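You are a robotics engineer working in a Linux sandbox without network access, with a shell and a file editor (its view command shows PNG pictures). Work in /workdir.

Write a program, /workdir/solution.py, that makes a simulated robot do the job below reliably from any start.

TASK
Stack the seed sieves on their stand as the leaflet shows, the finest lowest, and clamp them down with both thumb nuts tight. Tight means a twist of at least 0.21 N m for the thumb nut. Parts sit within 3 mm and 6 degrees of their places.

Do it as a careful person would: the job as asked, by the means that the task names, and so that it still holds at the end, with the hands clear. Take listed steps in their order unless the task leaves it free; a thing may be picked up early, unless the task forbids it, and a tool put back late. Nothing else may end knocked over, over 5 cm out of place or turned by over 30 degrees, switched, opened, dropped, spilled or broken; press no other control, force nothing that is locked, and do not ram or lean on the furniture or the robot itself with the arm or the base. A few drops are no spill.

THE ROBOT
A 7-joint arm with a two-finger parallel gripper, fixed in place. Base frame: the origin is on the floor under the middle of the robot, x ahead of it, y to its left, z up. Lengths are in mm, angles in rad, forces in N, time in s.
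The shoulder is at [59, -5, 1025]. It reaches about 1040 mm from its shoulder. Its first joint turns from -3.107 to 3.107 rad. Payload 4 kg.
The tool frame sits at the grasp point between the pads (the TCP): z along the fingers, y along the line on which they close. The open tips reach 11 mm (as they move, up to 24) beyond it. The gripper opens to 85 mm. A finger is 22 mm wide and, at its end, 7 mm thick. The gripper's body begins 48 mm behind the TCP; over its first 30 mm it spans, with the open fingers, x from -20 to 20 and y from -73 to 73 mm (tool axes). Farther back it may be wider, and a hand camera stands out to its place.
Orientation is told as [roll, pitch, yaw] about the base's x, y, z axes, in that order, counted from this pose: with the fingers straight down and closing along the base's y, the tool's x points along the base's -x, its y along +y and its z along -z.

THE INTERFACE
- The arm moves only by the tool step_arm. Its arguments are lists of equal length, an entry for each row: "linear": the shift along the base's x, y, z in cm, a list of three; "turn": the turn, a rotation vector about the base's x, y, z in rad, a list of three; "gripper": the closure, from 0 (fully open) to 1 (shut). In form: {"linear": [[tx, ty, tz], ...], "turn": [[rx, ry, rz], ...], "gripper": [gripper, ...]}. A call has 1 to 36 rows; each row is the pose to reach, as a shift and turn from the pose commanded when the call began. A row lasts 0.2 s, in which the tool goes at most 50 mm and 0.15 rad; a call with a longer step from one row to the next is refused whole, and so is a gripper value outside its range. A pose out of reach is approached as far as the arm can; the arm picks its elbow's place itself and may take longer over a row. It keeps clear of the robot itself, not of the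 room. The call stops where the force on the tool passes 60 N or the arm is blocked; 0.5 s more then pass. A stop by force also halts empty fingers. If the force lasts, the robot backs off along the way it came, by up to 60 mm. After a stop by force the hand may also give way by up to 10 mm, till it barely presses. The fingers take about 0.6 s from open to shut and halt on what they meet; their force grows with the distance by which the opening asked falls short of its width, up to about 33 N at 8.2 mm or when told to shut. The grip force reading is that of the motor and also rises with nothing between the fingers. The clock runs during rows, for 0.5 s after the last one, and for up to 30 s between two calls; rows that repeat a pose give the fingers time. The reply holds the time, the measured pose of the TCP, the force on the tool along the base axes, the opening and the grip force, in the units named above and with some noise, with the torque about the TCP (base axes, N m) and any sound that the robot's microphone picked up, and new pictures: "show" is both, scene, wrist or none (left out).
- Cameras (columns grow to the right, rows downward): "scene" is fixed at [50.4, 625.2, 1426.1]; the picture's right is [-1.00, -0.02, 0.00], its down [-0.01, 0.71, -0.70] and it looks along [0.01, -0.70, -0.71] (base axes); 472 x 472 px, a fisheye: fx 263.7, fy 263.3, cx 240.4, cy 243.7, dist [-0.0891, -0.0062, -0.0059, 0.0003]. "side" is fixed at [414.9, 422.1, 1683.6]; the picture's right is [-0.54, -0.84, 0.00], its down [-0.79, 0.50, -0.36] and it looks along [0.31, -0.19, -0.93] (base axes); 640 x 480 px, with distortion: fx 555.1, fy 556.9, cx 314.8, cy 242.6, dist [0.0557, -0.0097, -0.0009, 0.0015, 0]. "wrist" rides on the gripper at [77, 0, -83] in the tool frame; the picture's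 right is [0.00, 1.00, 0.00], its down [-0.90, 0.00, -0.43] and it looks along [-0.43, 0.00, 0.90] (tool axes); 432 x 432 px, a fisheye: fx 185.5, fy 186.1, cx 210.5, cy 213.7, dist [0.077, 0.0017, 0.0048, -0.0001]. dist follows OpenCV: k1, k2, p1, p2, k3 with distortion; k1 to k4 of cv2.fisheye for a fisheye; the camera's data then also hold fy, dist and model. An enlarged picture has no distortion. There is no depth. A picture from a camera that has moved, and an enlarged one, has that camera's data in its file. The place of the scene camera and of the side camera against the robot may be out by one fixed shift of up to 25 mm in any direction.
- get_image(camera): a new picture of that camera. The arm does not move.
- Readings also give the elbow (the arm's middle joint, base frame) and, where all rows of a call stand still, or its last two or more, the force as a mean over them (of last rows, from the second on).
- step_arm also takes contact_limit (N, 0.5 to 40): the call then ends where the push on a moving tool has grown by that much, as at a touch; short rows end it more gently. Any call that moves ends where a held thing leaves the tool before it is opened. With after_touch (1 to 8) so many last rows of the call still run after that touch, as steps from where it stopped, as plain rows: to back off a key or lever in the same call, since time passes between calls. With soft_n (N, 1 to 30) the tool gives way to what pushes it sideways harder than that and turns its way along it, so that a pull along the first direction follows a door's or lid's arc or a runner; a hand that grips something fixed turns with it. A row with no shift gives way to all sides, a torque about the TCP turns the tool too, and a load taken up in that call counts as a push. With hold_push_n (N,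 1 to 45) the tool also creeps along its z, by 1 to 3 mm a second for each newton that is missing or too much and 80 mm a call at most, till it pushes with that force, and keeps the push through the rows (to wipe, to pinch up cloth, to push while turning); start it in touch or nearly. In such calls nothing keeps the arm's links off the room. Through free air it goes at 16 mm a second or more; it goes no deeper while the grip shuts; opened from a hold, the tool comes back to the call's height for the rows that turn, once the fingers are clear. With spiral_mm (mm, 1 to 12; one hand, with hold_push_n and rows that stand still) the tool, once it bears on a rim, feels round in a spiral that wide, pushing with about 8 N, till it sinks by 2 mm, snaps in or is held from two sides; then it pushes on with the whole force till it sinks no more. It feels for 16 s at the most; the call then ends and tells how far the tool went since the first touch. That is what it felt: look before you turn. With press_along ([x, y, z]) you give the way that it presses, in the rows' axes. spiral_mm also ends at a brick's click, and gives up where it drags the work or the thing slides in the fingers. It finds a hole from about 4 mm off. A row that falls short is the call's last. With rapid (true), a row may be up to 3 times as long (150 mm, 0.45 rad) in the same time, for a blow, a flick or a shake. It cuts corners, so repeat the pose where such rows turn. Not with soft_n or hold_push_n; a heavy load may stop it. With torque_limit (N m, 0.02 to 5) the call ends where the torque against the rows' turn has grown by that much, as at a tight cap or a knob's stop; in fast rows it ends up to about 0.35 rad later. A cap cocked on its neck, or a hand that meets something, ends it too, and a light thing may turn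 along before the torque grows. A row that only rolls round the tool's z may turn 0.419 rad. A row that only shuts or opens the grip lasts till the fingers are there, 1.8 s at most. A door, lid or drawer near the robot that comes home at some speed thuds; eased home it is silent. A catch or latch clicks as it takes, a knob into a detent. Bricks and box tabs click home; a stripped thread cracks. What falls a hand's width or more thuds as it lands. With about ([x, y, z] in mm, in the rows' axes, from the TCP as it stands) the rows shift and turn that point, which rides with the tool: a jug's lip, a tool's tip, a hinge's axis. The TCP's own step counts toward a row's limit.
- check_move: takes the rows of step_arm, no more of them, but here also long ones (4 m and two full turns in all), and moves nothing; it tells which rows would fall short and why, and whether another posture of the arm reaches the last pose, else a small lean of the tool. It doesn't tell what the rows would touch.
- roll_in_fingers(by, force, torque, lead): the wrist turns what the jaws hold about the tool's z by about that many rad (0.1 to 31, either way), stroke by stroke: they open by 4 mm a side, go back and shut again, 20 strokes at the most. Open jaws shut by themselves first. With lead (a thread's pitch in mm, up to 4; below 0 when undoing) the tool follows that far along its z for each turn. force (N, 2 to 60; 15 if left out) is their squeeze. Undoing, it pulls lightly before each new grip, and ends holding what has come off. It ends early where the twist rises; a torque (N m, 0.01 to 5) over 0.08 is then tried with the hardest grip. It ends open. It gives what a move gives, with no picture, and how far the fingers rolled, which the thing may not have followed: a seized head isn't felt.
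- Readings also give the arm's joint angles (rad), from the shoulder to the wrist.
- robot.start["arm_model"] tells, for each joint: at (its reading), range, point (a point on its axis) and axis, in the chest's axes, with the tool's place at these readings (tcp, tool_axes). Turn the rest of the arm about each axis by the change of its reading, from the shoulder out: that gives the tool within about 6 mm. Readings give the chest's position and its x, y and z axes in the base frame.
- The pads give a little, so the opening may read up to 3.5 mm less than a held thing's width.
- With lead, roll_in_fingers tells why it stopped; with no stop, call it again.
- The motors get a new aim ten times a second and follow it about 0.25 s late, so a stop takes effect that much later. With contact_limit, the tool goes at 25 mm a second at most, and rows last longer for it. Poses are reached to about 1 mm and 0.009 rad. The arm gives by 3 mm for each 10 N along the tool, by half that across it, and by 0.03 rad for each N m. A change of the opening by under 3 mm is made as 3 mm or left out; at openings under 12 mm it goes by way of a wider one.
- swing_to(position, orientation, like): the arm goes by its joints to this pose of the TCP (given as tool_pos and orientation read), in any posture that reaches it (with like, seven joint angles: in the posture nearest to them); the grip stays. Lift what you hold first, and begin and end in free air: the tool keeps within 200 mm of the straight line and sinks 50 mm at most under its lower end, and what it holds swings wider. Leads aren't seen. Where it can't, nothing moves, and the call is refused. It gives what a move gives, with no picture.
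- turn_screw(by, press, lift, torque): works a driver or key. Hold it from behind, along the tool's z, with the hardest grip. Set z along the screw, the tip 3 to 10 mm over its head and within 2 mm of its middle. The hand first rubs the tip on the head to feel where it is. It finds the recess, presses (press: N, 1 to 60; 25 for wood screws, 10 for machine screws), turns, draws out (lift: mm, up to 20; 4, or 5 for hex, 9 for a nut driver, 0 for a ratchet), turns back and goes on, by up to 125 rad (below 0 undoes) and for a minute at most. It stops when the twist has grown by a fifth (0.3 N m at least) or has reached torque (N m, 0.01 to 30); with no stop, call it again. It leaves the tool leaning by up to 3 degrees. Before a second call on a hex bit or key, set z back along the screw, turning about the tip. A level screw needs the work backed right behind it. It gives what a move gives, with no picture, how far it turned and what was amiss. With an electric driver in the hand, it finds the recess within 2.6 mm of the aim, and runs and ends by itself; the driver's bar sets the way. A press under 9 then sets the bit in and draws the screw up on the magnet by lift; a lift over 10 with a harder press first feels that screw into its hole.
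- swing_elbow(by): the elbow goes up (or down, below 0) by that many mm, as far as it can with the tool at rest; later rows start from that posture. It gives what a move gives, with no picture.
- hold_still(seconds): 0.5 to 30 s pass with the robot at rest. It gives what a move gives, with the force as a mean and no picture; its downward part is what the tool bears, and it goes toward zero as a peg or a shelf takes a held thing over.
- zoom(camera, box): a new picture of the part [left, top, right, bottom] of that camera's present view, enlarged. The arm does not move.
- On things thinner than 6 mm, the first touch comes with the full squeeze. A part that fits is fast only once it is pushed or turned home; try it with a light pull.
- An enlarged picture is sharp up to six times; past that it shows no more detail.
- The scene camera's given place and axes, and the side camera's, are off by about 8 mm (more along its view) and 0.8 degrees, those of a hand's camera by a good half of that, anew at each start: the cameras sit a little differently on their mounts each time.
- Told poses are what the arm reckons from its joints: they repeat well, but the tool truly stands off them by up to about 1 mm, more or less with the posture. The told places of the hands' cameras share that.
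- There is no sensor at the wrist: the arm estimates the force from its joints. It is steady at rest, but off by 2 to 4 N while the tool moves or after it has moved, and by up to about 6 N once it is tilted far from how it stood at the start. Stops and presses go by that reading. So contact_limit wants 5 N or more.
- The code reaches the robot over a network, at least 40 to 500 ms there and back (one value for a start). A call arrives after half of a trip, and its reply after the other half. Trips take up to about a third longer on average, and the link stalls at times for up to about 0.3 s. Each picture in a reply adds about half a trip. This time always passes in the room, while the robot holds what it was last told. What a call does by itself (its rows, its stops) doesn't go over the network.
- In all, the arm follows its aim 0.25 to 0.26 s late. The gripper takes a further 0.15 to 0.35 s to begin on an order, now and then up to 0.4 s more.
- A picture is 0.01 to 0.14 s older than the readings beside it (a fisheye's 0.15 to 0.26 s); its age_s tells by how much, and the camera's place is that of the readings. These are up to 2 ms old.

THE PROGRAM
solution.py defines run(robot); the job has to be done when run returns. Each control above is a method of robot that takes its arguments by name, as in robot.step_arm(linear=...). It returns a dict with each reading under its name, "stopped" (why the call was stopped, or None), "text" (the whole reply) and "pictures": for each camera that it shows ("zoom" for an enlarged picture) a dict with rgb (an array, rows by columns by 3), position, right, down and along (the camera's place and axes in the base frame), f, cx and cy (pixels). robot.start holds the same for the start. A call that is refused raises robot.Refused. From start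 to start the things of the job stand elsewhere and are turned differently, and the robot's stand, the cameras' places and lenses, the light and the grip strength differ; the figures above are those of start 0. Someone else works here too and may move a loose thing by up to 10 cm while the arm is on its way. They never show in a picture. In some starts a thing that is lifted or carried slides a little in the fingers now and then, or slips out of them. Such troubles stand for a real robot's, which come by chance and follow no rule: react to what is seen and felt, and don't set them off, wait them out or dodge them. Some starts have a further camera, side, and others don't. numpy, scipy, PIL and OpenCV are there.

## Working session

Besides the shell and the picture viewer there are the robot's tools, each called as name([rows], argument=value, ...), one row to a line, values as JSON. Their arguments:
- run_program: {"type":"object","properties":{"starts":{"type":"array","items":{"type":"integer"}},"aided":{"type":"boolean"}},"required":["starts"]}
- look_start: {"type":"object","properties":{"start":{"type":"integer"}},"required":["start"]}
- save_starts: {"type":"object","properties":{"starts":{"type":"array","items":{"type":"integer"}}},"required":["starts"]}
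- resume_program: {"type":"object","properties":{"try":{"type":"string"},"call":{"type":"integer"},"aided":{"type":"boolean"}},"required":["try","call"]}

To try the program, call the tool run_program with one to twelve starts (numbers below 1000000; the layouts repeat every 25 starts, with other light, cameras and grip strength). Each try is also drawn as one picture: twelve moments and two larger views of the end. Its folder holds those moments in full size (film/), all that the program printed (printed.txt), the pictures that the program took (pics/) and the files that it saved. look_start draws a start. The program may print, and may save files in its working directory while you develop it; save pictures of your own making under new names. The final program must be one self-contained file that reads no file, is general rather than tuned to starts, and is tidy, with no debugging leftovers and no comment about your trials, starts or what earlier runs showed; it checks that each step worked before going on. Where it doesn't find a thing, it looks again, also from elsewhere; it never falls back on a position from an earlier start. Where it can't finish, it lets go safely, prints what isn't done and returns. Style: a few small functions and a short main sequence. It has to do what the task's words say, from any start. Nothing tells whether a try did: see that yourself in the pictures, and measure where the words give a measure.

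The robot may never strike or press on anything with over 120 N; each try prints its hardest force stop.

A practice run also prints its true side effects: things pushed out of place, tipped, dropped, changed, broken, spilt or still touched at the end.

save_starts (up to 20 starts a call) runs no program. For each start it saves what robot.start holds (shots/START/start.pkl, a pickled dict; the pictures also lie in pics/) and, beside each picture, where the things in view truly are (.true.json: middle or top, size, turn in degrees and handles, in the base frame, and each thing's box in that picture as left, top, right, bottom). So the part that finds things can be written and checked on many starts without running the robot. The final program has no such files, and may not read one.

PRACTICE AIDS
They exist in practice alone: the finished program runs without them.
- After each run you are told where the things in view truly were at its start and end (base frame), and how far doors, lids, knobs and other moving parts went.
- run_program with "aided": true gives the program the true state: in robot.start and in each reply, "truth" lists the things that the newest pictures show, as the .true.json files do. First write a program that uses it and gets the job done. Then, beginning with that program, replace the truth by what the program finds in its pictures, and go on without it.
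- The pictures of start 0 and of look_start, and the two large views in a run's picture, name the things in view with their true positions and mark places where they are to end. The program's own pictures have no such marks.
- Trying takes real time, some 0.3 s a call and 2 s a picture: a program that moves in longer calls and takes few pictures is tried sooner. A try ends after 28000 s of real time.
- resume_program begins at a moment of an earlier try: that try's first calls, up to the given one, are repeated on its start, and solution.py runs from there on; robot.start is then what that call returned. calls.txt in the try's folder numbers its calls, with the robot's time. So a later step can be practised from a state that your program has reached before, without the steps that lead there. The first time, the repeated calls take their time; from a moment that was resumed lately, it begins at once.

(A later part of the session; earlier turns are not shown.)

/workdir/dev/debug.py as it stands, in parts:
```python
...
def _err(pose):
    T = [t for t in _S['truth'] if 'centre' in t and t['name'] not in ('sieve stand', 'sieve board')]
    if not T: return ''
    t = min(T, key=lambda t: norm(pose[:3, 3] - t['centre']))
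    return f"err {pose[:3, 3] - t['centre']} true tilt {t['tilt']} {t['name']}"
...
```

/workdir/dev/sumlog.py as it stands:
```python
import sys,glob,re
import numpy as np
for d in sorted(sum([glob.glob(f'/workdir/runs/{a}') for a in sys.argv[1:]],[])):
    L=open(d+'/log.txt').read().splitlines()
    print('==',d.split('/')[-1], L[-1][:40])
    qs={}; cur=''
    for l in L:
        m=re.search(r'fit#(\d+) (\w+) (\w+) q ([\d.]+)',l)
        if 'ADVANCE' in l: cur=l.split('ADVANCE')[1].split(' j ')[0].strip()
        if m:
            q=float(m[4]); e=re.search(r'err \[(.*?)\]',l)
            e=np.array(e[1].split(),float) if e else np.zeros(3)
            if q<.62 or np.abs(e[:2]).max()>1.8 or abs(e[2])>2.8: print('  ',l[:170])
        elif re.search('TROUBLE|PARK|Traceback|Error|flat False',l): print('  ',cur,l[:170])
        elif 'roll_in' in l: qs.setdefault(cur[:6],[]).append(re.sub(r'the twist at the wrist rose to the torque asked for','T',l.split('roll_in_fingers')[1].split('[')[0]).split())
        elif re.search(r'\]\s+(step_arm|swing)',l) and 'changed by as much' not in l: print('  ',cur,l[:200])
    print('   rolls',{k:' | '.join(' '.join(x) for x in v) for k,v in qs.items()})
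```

run_program(starts=[100,102,103,106,107,110,111,112,115,117,122,124], aided=true)

```text
start 100: the program ran to its end; ended at 1215 s after 417 calls; force stops 0; side effects: none; picture: runs/017_start100/film.png
truly, at the start (base frame, mm): sieve stand middle [679.0, 240.0, 842.0], turned -90.0 degrees; catch pan middle [622.0, 385.0, 764.0], turned -63.0 degrees; blue sieve middle [659.0, -15.0, 764.0], turned 154.0 degrees; green sieve middle [797.0, 446.0, 764.0], turned 29.0 degrees; yellow sieve middle [577.0, 231.0, 764.0], turned 178.0 degrees; red sieve middle [772.0, 361.0, 764.0], turned 96.0 degrees; sieve lid middle [709.0, 105.0, 761.0], turned -90.0 degrees; clamp bar middle [781.0, 15.0, 755.0], turned -82.0 degrees; thumb nut middle [519.0, 424.0, 749.0], turned -55.0 degrees; thumb nut middle [576.0, 134.0, 757.0], turned -136.0 degrees; clear tube middle [776.0, -175.0, 806.0], turned -90.0 degrees; walnut peg middle [798.0, -235.0, 790.0], turned -90.0 degrees
truly, at the end (base frame, mm): sieve stand middle [679.0, 241.0, 842.0], turned -89.0 degrees; catch pan middle [679.0, 241.0, 780.0], turned -45.0 degrees; blue sieve middle [679.0, 241.0, 804.0], turned -164.0 degrees; green sieve middle [678.0, 241.0, 828.0], turned 45.0 degrees; yellow sieve middle [679.0, 241.0, 852.0], turned -150.0 degrees; red sieve middle [679.0, 241.0, 876.0], turned 148.0 degrees; sieve lid middle [680.0, 240.0, 897.0], turned -44.0 degrees; clamp bar middle [679.0, 241.0, 916.0], turned 91.0 degrees; thumb nut middle [678.0, 297.0, 930.0], turned -38.0 degrees; thumb nut middle [679.0, 185.0, 930.0], turned -129.0 degrees; sieve board middle [689.0, 240.0, 750.0], turned -90.0 degrees; sieve leaflet middle [1040.0, 249.0, 873.0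], turned -92.0 degrees; clear tube middle [776.0, -175.0, 806.0], turned -90.0 degrees; clear tube middle [836.0, -175.0, 806.0], turned -90.0 degrees
green sieve: it sits badly in the fingers
The sieves are stacked and both thumb nuts are tight.

start 102: the program ran to its end; ended at 1329 s after 555 calls; force stops 0; side effects: none; picture: runs/017_start102/film.png
truly, at the start (base frame, mm): sieve stand middle [629.0, 140.0, 842.0], turned -90.0 degrees; catch pan middle [528.0, 220.0, 764.0], turned -84.0 degrees; blue sieve middle [613.0, -94.0, 764.0], turned 32.0 degrees; green sieve middle [570.0, 370.0, 764.0], turned 140.0 degrees; yellow sieve middle [554.0, 5.0, 764.0], turned -90.0 degrees; red sieve middle [639.0, 265.0, 764.0], turned -159.0 degrees; sieve lid middle [652.0, -5.0, 761.0], turned 87.0 degrees; clamp bar middle [777.0, 319.0, 755.0], turned 112.0 degrees; thumb nut middle [521.0, 158.0, 757.0], turned -9.0 degrees; thumb nut middle [524.0, -90.0, 757.0], turned -87.0 degrees; clear tube middle [726.0, -275.0, 806.0], turned -90.0 degrees
truly, at the end (base frame, mm): sieve stand middle [629.0, 140.0, 842.0], turned -90.0 degrees; catch pan middle [629.0, 140.0, 780.0], turned -71.0 degrees; blue sieve middle [630.0, 140.0, 804.0], turned 80.0 degrees; green sieve middle [629.0, 141.0, 828.0], turned 145.0 degrees; yellow sieve middle [629.0, 140.0, 852.0], turned -39.0 degrees; red sieve middle [629.0, 140.0, 876.0], turned -141.0 degrees; sieve lid middle [628.0, 140.0, 897.0], turned 122.0 degrees; clamp bar middle [629.0, 141.0, 916.0], turned 89.0 degrees; thumb nut middle [629.0, 84.0, 930.0], turned -38.0 degrees; thumb nut middle [629.0, 196.0, 930.0], turned -54.0 degrees; sieve board middle [639.0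, 140.0, 750.0], turned -90.0 degrees; sieve leaflet middle [974.0, 156.0, 873.0], turned -94.0 degrees; clear tube middle [726.0, -275.0, 806.0], turned -90.0 degrees; clear tube middle [786.0, -275.0, 806.0], turned -90.0 degrees
red sieve: it is not where it was
lid: stopped in row 5: the held thing left the tool; the commanded pose is now the measured one
clamp bar: stopped in row 4: the held thing left the tool; the commanded pose is now the measured one
second thumb nut: it sits badly in the fingers
The sieves are stacked and both thumb nuts are tight.

start 103: the program ran to its end; ended at 1081 s after 375 calls; force stops 0; side effects: none; picture: runs/017_start103/film.png
truly, at the start (base frame, mm): sieve stand middle [629.0, 140.0, 842.0], turned -90.0 degrees; catch pan middle [554.0, 275.0, 764.0], turned -90.0 degrees; blue sieve middle [638.0, -105.0, 764.0], turned -66.0 degrees; green sieve middle [586.0, 419.0, 762.0], turned 11.0 degrees; yellow sieve middle [532.0, 195.0, 764.0], turned 178.0 degrees; red sieve middle [715.0, 310.0, 764.0], turned -178.0 degrees; sieve lid middle [640.0, -6.0, 761.0], turned 126.0 degrees; clamp bar middle [763.0, 44.0, 760.0], turned -104.0 degrees; thumb nut middle [494.0, 404.0, 757.0], turned -112.0 degrees; thumb nut middle [561.0, -100.0, 757.0], turned 100.0 degrees
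truly, at the end (base frame, mm): sieve stand middle [629.0, 140.0, 842.0], turned -90.0 degrees; catch pan middle [629.0, 140.0, 780.0], turned -81.0 degrees; blue sieve middle [630.0, 140.0, 804.0], turned -13.0 degrees; green sieve middle [630.0, 140.0, 828.0], turned -29.0 degrees; yellow sieve middle [630.0, 139.0, 852.0], turned -157.0 degrees; red sieve middle [629.0, 140.0, 876.0], turned -164.0 degrees; sieve lid middle [629.0, 140.0, 897.0], turned 142.0 degrees; clamp bar middle [630.0, 141.0, 916.0], turned -90.0 degrees; thumb nut middle [629.0, 196.0, 930.0], turned -140.0 degrees; thumb nut middle [629.0, 84.0, 930.0], turned 119.0 degrees; sieve board middle [639.0, 140.0, 750.0], turned -90.0 degrees; sieve leaflet middle [991.0, 52.0, 873.0], turned -84.0 degrees; clear tube middle [726.0, -275.0, 806.0], turned -90.0 degrees; clear tube middle [786.0, -275.0, 806.0], turned -90.0 degrees
The sieves are stacked and both thumb nuts are tight.

start 106: the program ran to its end; ended at 906 s after 569 calls; force stops 0; side effects: none; picture: runs/017_start106/film.png
truly, at the start (base frame, mm): sieve stand middle [679.0, 40.0, 842.0], turned -90.0 degrees; catch pan middle [574.0, 136.0, 764.0], turned 121.0 degrees; blue sieve middle [681.0, -179.0, 764.0], turned 90.0 degrees; green sieve middle [707.0, 303.0, 764.0], turned 85.0 degrees; yellow sieve middle [581.0, -94.0, 764.0], turned 57.0 degrees; red sieve middle [687.0, 187.0, 764.0], turned -84.0 degrees; sieve lid middle [692.0, -101.0, 761.0], turned 85.0 degrees; clamp bar middle [825.0, 74.0, 761.0], turned -92.0 degrees; thumb nut middle [839.0, 180.0, 757.0], turned 115.0 degrees; thumb nut middle [575.0, -17.0, 757.0], turned -172.0 degrees; sieve board middle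 [689.0, 40.0, 750.0], turned -90.0 degrees
truly, at the end (base frame, mm): sieve stand middle [679.0, 40.0, 842.0], turned -90.0 degrees; catch pan middle [679.0, 40.0, 780.0], turned 115.0 degrees; blue sieve middle [679.0, 39.0, 804.0], turned 179.0 degrees; green sieve middle [679.0, 39.0, 828.0], turned 109.0 degrees; yellow sieve middle [678.0, 39.0, 852.0], turned 114.0 degrees; red sieve middle [679.0, 39.0, 876.0], turned -57.0 degrees; sieve lid middle [680.0, 40.0, 897.0], turned 111.0 degrees; clamp bar middle [830.0, 74.0, 761.0], turned -93.0 degrees; thumb nut middle [839.0, 180.0, 757.0], turned 115.0 degrees; thumb nut middle [575.0, -17.0, 757.0], turned -172.0 degrees; sieve board middle [689.0, 40.0, 750.0], turned -90.0 degrees; sieve leaflet middle [1035.0, -25.0, 873.0], turned -87.0 degrees; fleece middle [880.0, 425.0, 757.0], its own corners [[928.0, 329.0, 741.0], [978.0, 433.0, 742.0], [809.0, 476.0, 741.0], [766.0, 365.0, 741.0]], 28% lying open
catch pan: it is not where it was
catch pan: stopped in row 6: the held thing left the tool; the commanded pose is now the measured one
clamp bar: the fingers did not take it
clamp bar: the hand cannot get at it
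clamp bar: the hand cannot get at it
clamp bar: the hand cannot get at it
clamp bar: the hand cannot get at it
clamp bar: the hand cannot get at it
clamp bar: the hand cannot get at it
clamp bar: the hand cannot get at it
Stopped: the clamp bar did not get to its place. Not done: clamp bar, first thumb nut, second thumb nut

start 107: the program ran to its end; ended at 1256 s after 514 calls; force stops 0; side effects: none; picture: runs/017_start107/film.png
truly, at the start (base frame, mm): sieve stand middle [561.0, 26.0, 842.0], turned 156.0 degrees; catch pan middle [490.0, 152.0, 764.0], turned 162.0 degrees; blue sieve middle [670.0, -181.0, 764.0], turned 83.0 degrees; green sieve middle [737.0, 169.0, 764.0], turned 107.0 degrees; yellow sieve middle [495.0, -175.0, 764.0], turned -108.0 degrees; red sieve middle [654.0, 229.0, 764.0], turned 178.0 degrees; sieve lid middle [609.0, -95.0, 761.0], turned -90.0 degrees; clamp bar middle [689.0, 40.0, 765.0], turned -90.0 degrees; thumb nut middle [598.0, 318.0, 754.0], turned -72.0 degrees; thumb nut middle [566.0, -179.0, 757.0], turned 152.0 degrees; sieve board middle [589.0, 40.0, 750.0], turned -90.0 degrees
truly, at the end (base frame, mm): sieve stand middle [561.0, 26.0, 842.0], turned 156.0 degrees; catch pan middle [561.0, 27.0, 780.0], turned 162.0 degrees; blue sieve middle [561.0, 27.0, 804.0], turned 119.0 degrees; green sieve middle [561.0, 27.0, 828.0], turned 82.0 degrees; yellow sieve middle [561.0, 27.0, 852.0], turned -78.0 degrees; red sieve middle [561.0, 27.0, 876.0], turned 160.0 degrees; sieve lid middle [561.0, 27.0, 897.0], turned -78.0 degrees; clamp bar middle [561.0, 27.0, 916.0], turned 157.0 degrees; thumb nut middle [612.0, 4.0, 930.0], turned -142.0 degrees; thumb nut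 middle [510.0, 49.0, 930.0], turned 178.0 degrees; sieve board middle [589.0, 40.0, 750.0], turned -90.0 degrees; sieve leaflet middle [952.0, 43.0, 873.0], turned -88.0 degrees; clear tube middle [676.0, -375.0, 806.0], turned -90.0 degrees; clear tube middle [736.0, -375.0, 806.0], turned -90.0 degrees
catch pan: it is not where it was
first thumb nut: stopped in row 7: the held thing left the tool; the commanded pose is now the measured one
first thumb nut: stopped in row 5: the held thing left the tool; the commanded pose is now the measured one
second thumb nut: it is not where it was
The sieves are stacked and both thumb nuts are tight.

start 110: the program ran to its end; ended at 1158 s after 433 calls; force stops 0; side effects: none; picture: runs/017_start110/film.png
truly, at the start (base frame, mm): sieve stand middle [679.0, 140.0, 842.0], turned -90.0 degrees; catch pan middle [653.0, 309.0, 764.0], turned 121.0 degrees; blue sieve middle [746.0, -114.0, 764.0], turned 144.0 degrees; green sieve middle [542.0, 130.0, 764.0], turned 29.0 degrees; yellow sieve middle [603.0, -75.0, 764.0], turned 69.0 degrees; red sieve middle [753.0, 263.0, 764.0], turned -10.0 degrees; sieve lid middle [739.0, 15.0, 761.0], turned -159.0 degrees; clamp bar middle [824.0, 84.0, 761.0], turned -90.0 degrees; thumb nut middle [579.0, 419.0, 754.0], turned 144.0 degrees; thumb nut middle [759.0, 141.0, 757.0], turned -9.0 degrees; sieve board middle [689.0, 140.0, 750.0], turned -90.0 degrees
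truly, at the end (base frame, mm): sieve stand middle [679.0, 140.0, 842.0], turned -90.0 degrees; catch pan middle [680.0, 141.0, 780.0], turned 135.0 degrees; blue sieve middle [680.0, 140.0, 804.0], turned -159.0 degrees; green sieve middle [680.0, 140.0, 828.0], turned 62.0 degrees; yellow sieve middle [680.0, 140.0, 852.0], turned 123.0 degrees; red sieve middle [680.0, 141.0, 876.0], turned 21.0 degrees; sieve lid middle [680.0, 140.0, 897.0], turned -152.0 degrees; clamp bar middle [680.0, 141.0, 916.0], turned -90.0 degrees; thumb nut middle [679.0, 196.0, 930.0], turned 63.0 degrees; thumb nut middle [679.0, 84.0, 930.0], turned -46.0 degrees; sieve board middle [689.0, 140.0, 750.0], turned -90.0 degrees; sieve leaflet middle [1048.0, 150.0, 873.0], turned -101.0 degrees; clear tube middle [776.0, -275.0, 806.0], turned -90.0 degrees; clear tube middle [836.0, -275.0, 806.0], turned -90.0 degrees
second thumb nut: stopped in row 4: the held thing left the tool; the commanded pose is now the measured one
The sieves are stacked and both thumb nuts are tight.

start 111: the program ran to its end; ended at 1261 s after 420 calls; force stops 0; side effects: none; picture: runs/017_start111/film.png
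truly, at the start (base frame, mm): sieve stand middle [641.0, 242.0, 842.0], turned -90.0 degrees; catch pan middle [586.0, 373.0, 764.0], turned 164.0 degrees; blue sieve middle [639.0, 17.0, 764.0], turned -21.0 degrees; green sieve middle [660.0, 495.0, 764.0], turned 164.0 degrees; yellow sieve middle [543.0, 272.0, 764.0], turned -1.0 degrees; red sieve middle [702.0, 405.0, 764.0], turned -179.0 degrees; sieve lid middle [670.0, 107.0, 761.0], turned -90.0 degrees; clamp bar middle [790.0, 236.0, 755.0], turned -92.0 degrees; thumb nut middle [487.0, 455.0, 753.0], turned -16.0 degrees; thumb nut middle [569.0, 40.0, 757.0], turned -150.0 degrees; sieve board middle [651.0, 242.0, 750.0], turned -90.0 degrees; clear tube middle [726.0, -175.0, 806.0], turned -90.0 degrees
truly, at the end (base frame, mm): sieve stand middle [641.0, 242.0, 842.0], turned -90.0 degrees; catch pan middle [641.0, 242.0, 780.0], turned 167.0 degrees; blue sieve middle [642.0, 242.0, 804.0], turned 29.0 degrees; green sieve middle [642.0, 241.0, 828.0], turned 37.0 degrees; yellow sieve middle [641.0, 241.0, 852.0], turned 62.0 degrees; red sieve middle [641.0, 241.0, 876.0], turned -157.0 degrees; sieve lid middle [641.0, 241.0, 897.0], turned -43.0 degrees; clamp bar middle [641.0, 243.0, 916.0], turned -90.0 degrees; thumb nut middle [641.0, 186.0, 930.0], turned -4.0 degrees; thumb nut middle [641.0, 298.0, 930.0], turned -124.0 degrees; sieve board middle [651.0, 242.0, 750.0], turned -90.0 degrees; sieve leaflet middle [988.0, 209.0, 873.0], turned -84.0 degrees; clear tube middle [726.0, -175.0, 806.0], turned -90.0 degrees; clear tube middle [786.0, -175.0, 806.0], turned -90.0 degrees
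green sieve: stopped in row 4: the held thing left the tool; the commanded pose is now the measured one
The sieves are stacked and both thumb nuts are tight.

start 112: the program ran to its end; ended at 988 s after 490 calls; force stops 0; side effects: none; picture: runs/017_start112/film.png
truly, at the start (base frame, mm): sieve stand middle [667.0, 112.0, 842.0], turned -162.0 degrees; catch pan middle [630.0, 293.0, 764.0], turned -68.0 degrees; blue sieve middle [706.0, -150.0, 764.0], turned -64.0 degrees; green sieve middle [519.0, 188.0, 761.0], turned -123.0 degrees; yellow sieve middle [606.0, -73.0, 764.0], turned -118.0 degrees; red sieve middle [771.0, 283.0, 764.0], turned 34.0 degrees; sieve lid middle [739.0, -52.0, 761.0], turned -86.0 degrees; clamp bar middle [821.0, 52.0, 762.0], turned 79.0 degrees; thumb nut middle [574.0, 368.0, 754.0], turned 57.0 degrees; thumb nut middle [607.0, -157.0, 757.0], turned -90.0 degrees; clear tube middle [776.0, -325.0, 806.0], turned -90.0 degrees
truly, at the end (base frame, mm): sieve stand middle [667.0, 112.0, 842.0], turned -162.0 degrees; catch pan middle [667.0, 112.0, 780.0], turned -121.0 degrees; blue sieve middle [667.0, 111.0, 804.0], turned -74.0 degrees; green sieve middle [667.0, 111.0, 828.0], turned -142.0 degrees; yellow sieve middle [667.0, 111.0, 852.0], turned -104.0 degrees; red sieve middle [666.0, 111.0, 876.0], turned 25.0 degrees; sieve lid middle [667.0, 111.0, 897.0], turned -82.0 degrees; clamp bar middle [822.0, 52.0, 761.0], turned 79.0 degrees; thumb nut middle [574.0, 368.0, 754.0], turned 58.0 degrees; thumb nut middle [607.0, -157.0, 757.0], turned -90.0 degrees; sieve board middle [689.0, 90.0, 750.0], turned -90.0 degrees; sieve leaflet middle [1046.0, 42.0, 873.0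], turned -96.0 degrees; clear tube middle [776.0, -325.0, 806.0], turned -90.0 degrees; clear tube middle [836.0, -325.0, 806.0], turned -90.0 degrees; clear tube middle [896.0, -325.0, 806.0], turned -90.0 degrees
clamp bar: the fingers did not take it
clamp bar: the hand cannot get at it
clamp bar: the hand cannot get at it
clamp bar: the hand cannot get at it
clamp bar: the hand cannot get at it
clamp bar: the hand cannot get at it
clamp bar: the hand cannot get at it
clamp bar: the hand cannot get at it
Stopped: the clamp bar did not get to its place. Not done: clamp bar, first thumb nut, second thumb nut

start 115: the program crashed; ended at 1025 s after 458 calls; force stops 0; side effects: none; picture: runs/017_start115/film.png
truly, at the start (base frame, mm): sieve stand middle [225.0, -523.0, 842.0], turned -135.0 degrees; catch pan middle [218.0, -381.0, 764.0], turned -173.0 degrees; blue sieve middle [94.0, -588.0, 764.0], turned 42.0 degrees; green sieve middle [87.0, -462.0, 764.0], turned -39.0 degrees; yellow sieve middle [39.0, -686.0, 764.0], turned 112.0 degrees; red sieve middle [416.0, -418.0, 764.0], turned 22.0 degrees; sieve lid middle [151.0, -639.0, 761.0], turned -135.0 degrees; clamp bar middle [287.0, -665.0, 760.0], turned -146.0 degrees; thumb nut middle [453.0, -538.0, 755.0], turned -84.0 degrees; thumb nut middle [13.0, -597.0, 757.0], turned 131.0 degrees; sieve board middle [233.0, -530.0, 750.0], turned -135.0 degrees; fleece middle [640.0, -393.0, 757.0], its own corners [[606.0, -495.0, 741.0], [715.0, -456.0, 742.0], [626.0, -306.0, 741.0], [517.0, -354.0, 741.0]], 28% lying open
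truly, at the end (base frame, mm): sieve stand middle [226.0, -522.0, 842.0], turned -135.0 degrees; catch pan middle [226.0, -523.0, 780.0], turned -147.0 degrees; blue sieve middle [226.0, -523.0, 804.0], turned 30.0 degrees; green sieve middle [226.0, -523.0, 828.0], turned -89.0 degrees; yellow sieve middle [226.0, -522.0, 852.0], turned 110.0 degrees; red sieve middle [226.0, -522.0, 876.0], turned -18.0 degrees; sieve lid middle [226.0, -523.0, 897.0], turned -139.0 degrees; clamp bar middle [226.0, -522.0, 916.0], turned -135.0 degrees; thumb nut middle [452.0, -539.0, 754.0], turned -76.0 degrees; thumb nut middle [265.0, -483.0, 930.0], turned 150.0 degrees; fleece middle [640.0, -393.0, 757.0], its own corners [[606.0, -495.0, 741.0], [715.0, -456.0, 742.0], [626.0, -306.0, 741.0], [517.0, -354.0, 741.0]], 28% lying open; sieve board middle [233.0, -530.0, 750.0], turned -135.0 degrees; sieve leaflet middle [422.0, -824.0, 873.0], turned -142.0 degrees
catch pan: stopped in row 7: the held thing left the tool; the commanded pose is now the measured one
green sieve: stopped in row 4: the held thing left the tool; the commanded pose is now the measured one
second thumb nut: it is not where it was
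Traceback (most recent call last):
  File "solution.py", line 1112, in run
    try: _run(_Robot(robot))
         ~~~~^^^^^^^^^^^^^^^
  File "solution.py", line 1041, in run
    job.fit(part)
    ~~~~~~~^^^^^^
  File "solution.py", line 1027, in fit
    self.advance(part)
    ~~~~~~~~~~~~^^^^^^
  File "solution.py", line 1095, in g
    try: r = f(self, *a)
             ~^^^^^^^^^^
  File "solution.py", line 1005, in advance
    self.inspect(part)
    ~~~~~~~~~~~~^^^^^^
  File "solution.py", line 1095, in g
    try: r = f(self, *a)
             ~^^^^^^^^^^
  File "solution.py", line 786, in inspect
    part.pose, fit = recognise(part.shape, part.pose, views, self.things(part), .78)
                     ~~~~~~~~~^^^^^^^^^^^^^^^^^^^^^^^^^^^^^^^^^^^^^^^^^^^^^^^^^^^^^^
  File "solution.py", line 1077, in g
    _log(f"  fit#{_S['pic']}", _S['label'], _NAMES[id(shape)], f'q {q:.2f} moved', _rv(inv(guess) @ pose), f'tilt {np.degrees(tilt(pose)):.1f}', '' if shape is STAND else _err(pose))
                                                                                                                                                                           ~~~~^^^^^^
  File "solution.py", line 1069, in _err
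    return f"err {pose[:3, 3] - t['centre']} true tilt {t['tilt']} {t['name']}"
                                                        ~^^^^^^^^
KeyError: 'tilt'

start 117: the program ran to its end; ended at 936 s after 497 calls; force stops 0; side effects: none; picture: runs/017_start117/film.png
truly, at the start (base frame, mm): sieve stand middle [634.0, 139.0, 842.0], turned -89.0 degrees; catch pan middle [591.0, 336.0, 764.0], turned -3.0 degrees; blue sieve middle [667.0, -76.0, 764.0], turned 12.0 degrees; green sieve middle [497.0, 94.0, 764.0], turned 43.0 degrees; yellow sieve middle [535.0, -17.0, 764.0], turned 56.0 degrees; red sieve middle [694.0, 332.0, 764.0], turned -180.0 degrees; sieve lid middle [691.0, 10.0, 761.0], turned -80.0 degrees; clamp bar middle [833.0, 93.0, 747.0], turned -89.0 degrees; thumb nut middle [768.0, 266.0, 757.0], turned -133.0 degrees; thumb nut middle [592.0, -103.0, 757.0], turned 11.0 degrees; sieve board middle [644.0, 139.0, 750.0], turned -89.0 degrees
truly, at the end (base frame, mm): sieve stand middle [634.0, 139.0, 842.0], turned -89.0 degrees; catch pan middle [633.0, 140.0, 780.0], turned 7.0 degrees; blue sieve middle [633.0, 140.0, 804.0], turned 66.0 degrees; green sieve middle [633.0, 139.0, 828.0], turned 86.0 degrees; yellow sieve middle [634.0, 139.0, 852.0], turned 104.0 degrees; red sieve middle [633.0, 140.0, 876.0], turned -162.0 degrees; sieve lid middle [634.0, 140.0, 897.0], turned -72.0 degrees; clamp bar middle [852.0, 94.0, 747.0], turned -89.0 degrees; thumb nut middle [768.0, 266.0, 757.0], turned -133.0 degrees; thumb nut middle [592.0, -103.0, 757.0], turned 11.0 degrees; sieve board middle [644.0, 139.0, 750.0], turned -89.0 degrees; sieve leaflet middle [991.0, 95.0, 873.0], turned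 -95.0 degrees; clear tube middle [726.0, -275.0, 806.0], turned -90.0 degrees; clear tube middle [786.0, -275.0, 806.0], turned -90.0 degrees; clear tube middle [846.0, -275.0, 806.0], turned -90.0 degrees; clear tube middle [906.0, -275.0, 806.0], turned -90.0 degrees
clamp bar: the fingers did not take it
clamp bar: the fingers did not take it
clamp bar: the hand cannot get at it
clamp bar: the hand cannot get at it
clamp bar: the hand cannot get at it
clamp bar: the hand cannot get at it
clamp bar: the hand cannot get at it
clamp bar: the hand cannot get at it
Stopped: the clamp bar did not get to its place. Not done: clamp bar, first thumb nut, second thumb nut

start 122: the program ran to its end; ended at 898 s after 532 calls; force stops 1, the hardest at 60 N; side effects: none; picture: runs/017_start122/film.png
truly, at the start (base frame, mm): sieve stand middle [729.0, -53.0, 842.0], turned 168.0 degrees; catch pan middle [600.0, 172.0, 764.0], turned -90.0 degrees; blue sieve middle [745.0, -188.0, 764.0], turned -90.0 degrees; green sieve middle [538.0, 315.0, 762.0], turned 106.0 degrees; yellow sieve middle [577.0, -107.0, 764.0], turned 159.0 degrees; red sieve middle [586.0, 10.0, 764.0], turned -149.0 degrees; sieve lid middle [655.0, -208.0, 761.0], turned 179.0 degrees; clamp bar middle [861.0, 131.0, 747.0], turned -83.0 degrees; thumb nut middle [549.0, 234.0, 757.0], turned -41.0 degrees; thumb nut middle [579.0, 90.0, 757.0], turned -137.0 degrees
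truly, at the end (base frame, mm): sieve stand middle [681.0, -45.0, 842.0], turned 167.0 degrees; catch pan middle [681.0, -45.0, 780.0], turned -6.0 degrees; blue sieve middle [682.0, -45.0, 804.0], turned -42.0 degrees; green sieve middle [682.0, -45.0, 828.0], turned 43.0 degrees; yellow sieve middle [682.0, -45.0, 852.0], turned 174.0 degrees; red sieve middle [682.0, -45.0, 876.0], turned -161.0 degrees; sieve lid middle [682.0, -45.0, 897.0], turned -168.0 degrees; clamp bar middle [898.0, 139.0, 747.0], turned -82.0 degrees; thumb nut middle [549.0, 234.0, 757.0], turned -41.0 degrees; thumb nut middle [579.0, 90.0, 757.0], turned -137.0 degrees; sieve board middle [685.0, 37.0, 750.0], turned -90.0 degrees; sieve leaflet middle [1033.0, 73.0, 873.0], turned -85.0 degrees; fleece middle [880.0, 426.0, 757.0], its own corners [[928.0, 329.0, 741.0], [978.0, 433.0, 742.0], [809.0, 477.0, 741.0], [766.0, 365.0, 741.0]], 28% lying open
yellow sieve: it is not where it was
clamp bar: the arm fell short
clamp bar: the fingers did not take it
clamp bar: the fingers did not take it
clamp bar: the arm fell short
clamp bar: the fingers did not take it
clamp bar: the arm fell short
clamp bar: the hand cannot get at it
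clamp bar: the hand cannot get at it
Stopped: the clamp bar did not get to its place. Not done: clamp bar, first thumb nut, second thumb nut

start 124: the program crashed; ended at 1004 s after 458 calls; force stops 0; side effects: none; picture: runs/017_start124/film.png
truly, at the start (base frame, mm): sieve stand middle [616.0, 248.0, 842.0], turned 24.0 degrees; catch pan middle [526.0, 392.0, 764.0], turned 131.0 degrees; blue sieve middle [531.0, 9.0, 764.0], turned -104.0 degrees; green sieve middle [635.0, 489.0, 764.0], turned -38.0 degrees; yellow sieve middle [554.0, 105.0, 764.0], turned -90.0 degrees; red sieve middle [684.0, 385.0, 764.0], turned -90.0 degrees; sieve lid middle [659.0, 105.0, 761.0], turned -90.0 degrees; clamp bar middle [789.0, 248.0, 755.0], turned -98.0 degrees; thumb nut middle [475.0, 508.0, 755.0], turned -6.0 degrees; thumb nut middle [607.0, 27.0, 757.0], turned 146.0 degrees; sieve board middle [639.0, 240.0, 750.0], turned -90.0 degrees
truly, at the end (base frame, mm): sieve stand middle [615.0, 248.0, 842.0], turned 24.0 degrees; catch pan middle [616.0, 249.0, 780.0], turned 75.0 degrees; blue sieve middle [616.0, 248.0, 804.0], turned -123.0 degrees; green sieve middle [615.0, 248.0, 828.0], turned -93.0 degrees; yellow sieve middle [616.0, 249.0, 852.0], turned -78.0 degrees; red sieve middle [615.0, 249.0, 876.0], turned -97.0 degrees; sieve lid middle [615.0, 248.0, 897.0], turned -71.0 degrees; clamp bar middle [614.0, 249.0, 916.0], turned -156.0 degrees; thumb nut middle [475.0, 508.0, 755.0], turned -3.0 degrees; thumb nut middle [564.0, 225.0, 930.0], turned -176.0 degrees; sieve board middle [639.0, 240.0, 750.0], turned -90.0 degrees; fleece middle [830.0, 626.0, 757.0], its own corners [[878.0, 529.0, 741.0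], [927.0, 633.0, 742.0], [759.0, 677.0, 741.0], [716.0, 565.0, 741.0]], 28% lying open; sieve leaflet middle [972.0, 133.0, 873.0], turned -88.0 degrees
green sieve: it is not where it was
clamp bar: it does not go into its seat
Traceback (most recent call last):
  File "solution.py", line 1112, in run
    try: _run(_Robot(robot))
         ~~~~^^^^^^^^^^^^^^^
  File "solution.py", line 1041, in run
    job.fit(part)
    ~~~~~~~^^^^^^
  File "solution.py", line 1027, in fit
    self.advance(part)
    ~~~~~~~~~~~~^^^^^^
  File "solution.py", line 1095, in g
    try: r = f(self, *a)
             ~^^^^^^^^^^
  File "solution.py", line 1005, in advance
    self.inspect(part)
    ~~~~~~~~~~~~^^^^^^
  File "solution.py", line 1095, in g
    try: r = f(self, *a)
             ~^^^^^^^^^^
  File "solution.py", line 786, in inspect
    part.pose, fit = recognise(part.shape, part.pose, views, self.things(part), .78)
                     ~~~~~~~~~^^^^^^^^^^^^^^^^^^^^^^^^^^^^^^^^^^^^^^^^^^^^^^^^^^^^^^
  File "solution.py", line 1077, in g
    _log(f"  fit#{_S['pic']}", _S['label'], _NAMES[id(shape)], f'q {q:.2f} moved', _rv(inv(guess) @ pose), f'tilt {np.degrees(tilt(pose)):.1f}', '' if shape is STAND else _err(pose))
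                                                                                                                                                                           ~~~~^^^^^^
  File "solution.py", line 1069, in _err
    return f"err {pose[:3, 3] - t['centre']} true tilt {t['tilt']} {t['name']}"
                                                        ~^^^^^^^^
KeyError: 'tilt'
```

```bash
cd /workdir && sed -i "s/if 'centre' in t and t\['name'\] not in/if 'tilt' in t and 'centre' in t and t['name'] not in/" dev/debug.py && python dev/sumlog.py '017_*' | cut -c1-190 | grep -v "cannot get at" | head -120
```

```text
== 017_start100 [417  1215] END cpu 96
   [ 60    97]   fit#1 inspect PAN q 0.62 moved [-1.7  0.7  0.8 -0.5  0.7 -0.1] tilt 0.5 err [0.7 2.3 2.6] true tilt 0 catch pan
   [ 88   160]   fit#7 inspect PAN q 0.70 moved [ 0.1 -0.2  1.2  0.2 -0.3 -0.2] tilt 0.3 err [ 0.  -0.   3.1] true tilt 0 catch pan
   [133   268]   fit#17 inspect_load SIEVE q 0.59 moved [-1.6  0.3 -7.1  0.3  2.6 -1.4] tilt 4.0 err [-2.3 -0.9 -3.9] true tilt 0 green sieve
   green sieve [133   268] !!! TROUBLE in inspect_load it sits badly in the fingers
   green sieve [162   287] PARK green sieve j [ 0.5  1.   0.1  0.2 -0.1  1.8  0. ]
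   [229   461]   fit#32 inspect SIEVE q 0.73 moved [ 0.1 -0.9  1.7 -1.5 -0.2  0.2] tilt 1.6 err [-0.9  0.4  3.9] true tilt 0 red sieve
   [324   664]   fit#53 inspect NUT q 0.65 moved [-0.7  0.3  0.7  2.   2.9 -0.9] tilt 4.4 err [0.8 1.1 3.6] true tilt 0 thumb nut
   [374   948]   fit#62 inspect NUT q 0.67 moved [ 0.2  0.6  1.7  0.5 -0.9  1.6] tilt 0.7 err [0.5 0.8 2.9] true tilt 0 thumb nut
   rolls {'first ': '15.359 | 15.533 | T 6.946 | T 0.017', 'second': '15.533 | 15.708 | T 6.51 | T 0.017'}
== 017_start102 [555  1329] END cpu 173
   [184   324]   fit#30 pick SIEVE q 0.12 moved [ 3.3  0.1  1.5 -4.3 -1.  -0.2] tilt 4.7 err [-87.4 -41.6   1.8] true tilt 0 red sieve
   red sieve [184   324] !!! TROUBLE in pick it is not where it was
   lid [257   444]     step_arm stopped in row 5: the held thing left the tool; the commanded pose is    [652.2, -5.6, 938.1] F [1.0, -0.7, 0.1] w 0.0
   lid [257   444] !!! TROUBLE in pick stopped in row 5: the held thing left the tool; the commanded pose is now the measured one
   [322   552]   fit#47 inspect BAR q 0.77 moved [-1.   1.3 -5.5 11.2  6.6  0.5] tilt 15.4 err [ 2.4  1.2 -5.7] true tilt 0 clamp bar
   clamp bar [322   552]   hold [60.  -0.4 24.4  1.1  0.   0. ] flat False 3s
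   clamp bar [331   582] PARK clamp bar j [ 0.5  1.1  0.1  0.2 -0.2  1.6  1.5]
   clamp bar [349   630]     step_arm stopped in row 4: the held thing left the tool; the commanded pose is    [639.8, 315.3, 887.7] F [0.1, 0.1, -0.5] w 0.0
   clamp bar [349   630] !!! TROUBLE in pick stopped in row 4: the held thing left the tool; the commanded pose is now the measured one
   [426   763]   fit#61 check_stand STAND q 0.55 moved [-0.2  0.7 -0.1  0.1  0.3 -0.2] tilt 0.3 
   [468  1021]   fit#69 inspect_load NUT q 0.55 moved [-0.6 -0.  -0.  -0.1  0.2  0.9] tilt 0.6 err [ 0.1 -1.  -1. ] true tilt 0 thumb nut
   second thumb nut [468  1021] !!! TROUBLE in inspect_load it sits badly in the fingers
   second thumb nut [497  1032] PARK second thumb nut j [ 0.3  0.6 -0.1  1.1  0.   1.3 -0. ]
   [518  1099]   fit#72 inspect_load NUT q 0.61 moved [ 0.  -0.6 -0.9  0.2 -1.7 -2.2] tilt 0.8 err [-0.2 -0.9 -0.4] true tilt 0 thumb nut
   rolls {'first ': '15.708 | 15.708 | T 5.603 | T 0.017', 'second': '15.708 | 15.708 | T 5.62 | T 0.017'}
== 017_start103 [375  1081] END cpu 100
   [126   235]   fit#17 inspect_load SIEVE q 0.67 moved [-0.3  0.1 -3.3 -0.1 -0.9  1.2] tilt 18.7 err [ 0.  -3.9 -2. ] true tilt 19 green sieve
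   clamp bar [237   446]   hold [  0.    5.2  17.8 -19.5   0.    0. ] flat False 1s
   clamp bar [245   469] PARK clamp bar j [ 0.1  1.1  0.2  0.2 -0.2  1.9  1.3]
   [284   551]   fit#52 inspect NUT q 0.79 moved [-0.5 -0.1  0.7 -0.7  1.  -0.3] tilt 0.1 err [ 0.7 -1.4  3.2] true tilt 0 thumb nut
   [292   573]   fit#54 inspect_load NUT q 0.71 moved [-2.  -0.3 -2.6  0.3  1.   1.1] tilt 0.6 err [-0.4 -2.  -0.2] true tilt 0 thumb nut
   [333   824]   fit#61 inspect NUT q 0.65 moved [ 0.   0.7  2.1 -1.4 -0.3  1.7] tilt 1.6 err [-0.2 -0.7  3.6] true tilt 0 thumb nut
   [345   849]   fit#64 check_stand STAND q 0.50 moved [ 0.2  0.3 -0.2 -0.1 -0.   1. ] tilt 0.1 
   rolls {'first ': '15.708 | 15.533 | T 6.493 | T 0.017', 'second': '15.708 | 15.708 | T 6.51 | T 0.017'}
== 017_start106 [569   906] END cpu 395
   [ 64    98]   fit#2 pick PAN q 0.14 moved [ 1.7  0.1 -2.1  0.1  4.1  0.7] tilt 4.1 err [-36.2 -59.4  -2.3] true tilt 0 catch pan
   catch pan [ 64    98] !!! TROUBLE in pick it is not where it was
   catch pan [106   158]     step_arm stopped in row 6: the held thing left the tool; the commanded pose is  thud  [609.5, 191.6, 964.6] F [0.9, -0.3, 1.2] w 17.2
   catch pan [106   158] !!! TROUBLE in pick stopped in row 6: the held thing left the tool; the commanded pose is now the measured one
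   clamp bar [323   570]   hold [-20.    9.7  16.6 -35.5   0.    0. ] flat False 1s
   clamp bar [330   590] !!! TROUBLE in pick the fingers did not take it
   [365   637]   fit#49 inspect BAR q 0.95 moved [  0.4   9.3  -2.9 -10.9  -0.2  -0.6] tilt 78.5 err [ 3.1 -1.3 -8.5] true tilt 90 clamp bar
   [399   688]   fit#50 inspect BAR q 0.96 moved [  0.9  12.1  -6.3 -17.1  -0.3  -0.6] tilt 78.7 err [  4.3  -1.  -13.3] true tilt 90 clamp bar
   [433   734]   fit#51 inspect BAR q 0.94 moved [  0.5   7.3  -3.3 -10.6  -0.2   0.2] tilt 78.2 err [ 3.5 -1.4 -6.4] true tilt 90 clamp bar
   [467   777]   fit#52 inspect BAR q 0.95 moved [ -0.    8.2  -3.  -11.5  -0.3  -0.4] tilt 78.2 err [ 3.6 -1.9 -9. ] true tilt 90 clamp bar
   [501   823]   fit#53 inspect BAR q 0.91 moved [  0.7   5.1  -2.5 -11.1  -0.2  -0.7] tilt 78.1 err [ 2.9 -0.8 -4.5] true tilt 90 clamp bar
   [535   863]   fit#54 inspect BAR q 0.95 moved [  0.3  10.6  -3.8 -10.9  -0.2  -0.6] tilt 78.6 err [ 3.7 -1.5 -9.4] true tilt 90 clamp bar
   [569   906]   fit#55 inspect BAR q 0.83 moved [  1.    3.9  -2.2 -11.5  -0.4  -0.7] tilt 77.8 err [ 2.9 -0.7 -4.3] true tilt 90 clamp bar
   rolls {}
== 017_start107 [514  1255] END cpu 168
   [ 64   102]   fit#2 pick PAN q 0.07 moved [-0.7  3.3  1.   1.2 -1.3  0.4] tilt 1.7 err [-35.1 -45.9   1.9] true tilt 0 catch pan
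   catch pan [ 64   102] !!! TROUBLE in pick it is not where it was
   first thumb nut [310   568]     step_arm stopped in row 7: the held thing left the tool; the commanded pose is  thud  [566.0, -177.6, 982.8] F [-0.6, 1.0, 0.9] w 0.0
   first thumb nut [310   568] !!! TROUBLE in pick stopped in row 7: the held thing left the tool; the commanded pose is now the measured one
   first thumb nut [351   638]     step_arm stopped in row 5: the held thing left the tool; the commanded pose is    [553.7, -168.3, 930.3] F [1.5, 0.3, 1.0] w 0.0
   first thumb nut [351   638] !!! TROUBLE in pick stopped in row 5: the held thing left the tool; the commanded pose is now the measured one
   [435   956]   fit#65 inspect NUT q 0.60 moved [-1.5 -0.6  0.2 -1.   1.1  0. ] tilt 34.1 err [0.1 0.2 0.9] true tilt 34 thumb nut
   second thumb nut [435   956] !!! TROUBLE in inspect it is not where it was
   rolls {'first ': '16.232 | 12.566 | T 8.762 | 0.995', 'second': '15.882 | 15.708 | T 5.62 | 0.995'}
== 017_start110 [433  1158] END cpu 108
   [105   169]   fit#11 check_stand STAND q 0.61 moved [ 0.7  0.3 -0.4  0.2  0.1  0.3] tilt 0.3 
   clamp bar [246   434]   hold [  0.    8.5  15.  -35.5   0.    0. ] flat False 1s
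   clamp bar [255   457] PARK clamp bar j [ 0.1  1.1  0.2  0.2 -0.1  1.7  1.5]
   second thumb nut [353   844]     step_arm stopped in row 4: the held thing left the tool; the commanded pose is    [759.8, 141.8, 897.2] F [-2.7, 2.2, -1.1] w 0.0
   second thumb nut [353   844] !!! TROUBLE in pick stopped in row 4: the held thing left the tool; the commanded pose is now the measured one
   rolls {'first ': '15.533 | 15.708 | T 6.301 | 0.995', 'second': '15.533 | 12.566 | T 9.652 | 0.995'}
== 017_start111 [420  1260] END cpu 195
   green sieve [128   273]     step_arm stopped in row 4: the held thing left the tool; the commanded pose is    [657.0, 493.2, 873.1] F [0.0, 0.3, -1.4] w 4.0
   green sieve [128   273] !!! TROUBLE in pick stopped in row 4: the held thing left the tool; the commanded pose is now the measured one
   green sieve [173   364] PARK green sieve j [ 0.8  1.1  0.   0.2 -0.   1.5  0.1]
   [366   772]   fit#62 check_stand STAND q 0.60 moved [-0.1 -0.1  0.3  0.1  0.1 -0.2] tilt 0.1 
   rolls {'first ': '15.533 | 15.708 | T 6.336 | T 0.035', 'second': '15.708 | 15.533 | T 6.51 | 0.995'}
== 017_start112 [490   988] END cpu 369
   clamp bar [243   514]   hold [-40.   11.9  11.  -44.7   0.    0. ] flat False 1s
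   clamp bar [250   536] !!! TROUBLE in pick the fingers did not take it
   [286   605]   fit#45 inspect BAR q 0.71 moved [ 3.4 -7.  -0.8 -6.7 -0.2 11.3] tilt 82.5 err [0.6 2.5 7.8] true tilt 90 clamp bar
   [320   669]   fit#46 inspect BAR q 0.77 moved [ -1.3   3.4  -1.3 175.4  -0.1   0.1] tilt 84.2 err [ 0.6 -3.  -2.6] true tilt 90 clamp bar
   [354   731]   fit#47 inspect BAR q 0.67 moved [ 1.1  6.7 -1.2 -2.5  0.1 -1.6] tilt 86.3 err [ 1.2 -0.4 -6. ] true tilt 90 clamp bar
   [388   792]   fit#48 inspect BAR q 0.61 moved [ -3.8  11.   -1.6  -5.4  -0.6 -23.8] tilt 83.5 err [  0.6  -5.3 -10.5] true tilt 90 clamp bar
   [422   854]   fit#49 inspect BAR q 0.67 moved [ -2.6 -17.1   0.7  -6.1   0.1   4. ] tilt 82.4 err [-2.1 -3.6 18. ] true tilt 90 clamp bar
   [456   918]   fit#50 inspect BAR q 0.67 moved [ 1.4  5.9 -1.2 -2.3 -0.  -0.5] tilt 86.5 err [ 0.7 -0.2 -4.3] true tilt 90 clamp bar
   [490   988]   fit#51 inspect BAR q 0.70 moved [ 2.  -5.5 -1.1 -8.1  0.3 11.3] tilt 80.4 err [0.8 0.5 6.8] true tilt 90 clamp bar
   rolls {}
== 017_start115 
   catch pan [ 67   116]     step_arm stopped in row 7: the held thing left the tool; the commanded pose is  thud  [219.2, -380.0, 991.0] F [0.7, -0.6, 2.0] w 37.6
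   catch pan [ 67   116] !!! TROUBLE in pick stopped in row 7: the held thing left the tool; the commanded pose is now the measured one
   green sieve [168   311]     step_arm stopped in row 4: the held thing left the tool; the commanded pose is    [87.5, -461.6, 914.4] F [3.1, 1.6, -0.1] w 2.4
   green sieve [168   311] !!! TROUBLE in pick stopped in row 4: the held thing left the tool; the commanded pose is now the measured one
   clamp bar [324   593]   hold [ 0.  -5.2 17.8 19.5  0.   0. ] flat False 1s
   clamp bar [332   619] PARK clamp bar j [-1.2  1.1  0.2  0.2 -0.1  1.9 -1.3]
   [424   968]   fit#65 inspect NUT q 0.58 moved [  1.5   1.    2.  -76.7  -0.2   0. ] tilt 48.1 err [0.3 0.8 1.2] true tilt 46 thumb nut
   second thumb nut [424   968] !!! TROUBLE in inspect it is not where it was
   second thumb nut [458  1024] Traceback (most recent call last):
   second thumb nut KeyError: 'tilt'
   rolls {'first ': '16.057 | 15.708 | T 5.62 | T 0.017'}
== 017_start117 [497   936] END cpu 370
   clamp bar [240   466]   hold [ 0.   2.2 25.4 -5.7  0.   0. ] flat False 39s
   clamp bar [247   515]     step_arm stopped in row 2: the held thing left the tool; the commanded pose is    [828.1, 93.2, 777.0] F [-0.7, 0.6, 1.8] w 0.0
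   clamp bar [248   517] !!! TROUBLE in pick the fingers did not take it
   clamp bar [284   563]   hold [-60.    6.2  25.4  -5.7   0.    0. ] flat False 24s
   clamp bar [291   607] !!! TROUBLE in pick the fingers did not take it
   rolls {}
== 017_start122 [532   898] END cpu 214
   [ 86   135]   fit#7 inspect PAN q 0.63 moved [ 1.6 -1.6 -1.2 -4.5 -2.4 -0.5] tilt 4.9 err [ 2.5 -1.1  0.4] true tilt 0 catch pan
   [183   332]   fit#29 pick SIEVE q 0.10 moved [-2.5  2.7 -1.9  7.6  3.9 -1.4] tilt 8.4 err [-44.3  29.8  -0.9] true tilt 0 yellow sieve
   yellow sieve [183   332] !!! TROUBLE in pick it is not where it was
   [308   537]   fit#51 inspect BAR q 0.65 moved [ 0.2  1.6  0.3 10.4  0.9  0.3] tilt 13.0 err [2.7 0.8 1.4] true tilt 0 clamp bar
   clamp bar [315   560] !!! TROUBLE in draw_stand_near the arm fell short
   clamp bar [359   616]   hold [60.  -1.3 22.9 14.9  0.   0. ] flat False 10s
   [364   640]   fit#54 pick BAR q 0.87 moved [ 2.4 -0.2  1.6  1.3 -0.9 -0.2] tilt 3.1 err [ 0.9 -2.1  3.5] true tilt 0 clamp bar
   clamp bar [366   646]     step_arm stopped in row 1: the force on the tool passed its limit at 60 N (the    [869.8, 72.6, 777.3] F [-0.3, -1.1, 2.8] w 0.0
   clamp bar [367   648] !!! TROUBLE in pick the fingers did not take it
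   clamp bar [403   690]   hold [ 0.  -6.  22.2 17.2  0.   0. ] flat False 7s
   [409   717]   fit#56 pick BAR q 0.90 moved [ 0.1  0.6 -2.6  4.8 -0.4 -0.1] tilt 5.6 err [ 2.   0.2 -0.1] true tilt 0 clamp bar
   clamp bar [412   725] !!! TROUBLE in pick the fingers did not take it
   clamp bar [415   729] !!! TROUBLE in recover the arm fell short
   clamp bar [451   770]   hold [-40.   -6.6  21.6  19.5   0.    0. ] flat False 10s
   clamp bar [460   807] !!! TROUBLE in pick the fingers did not take it
   clamp bar [463   812] !!! TROUBLE in recover the arm fell short
```

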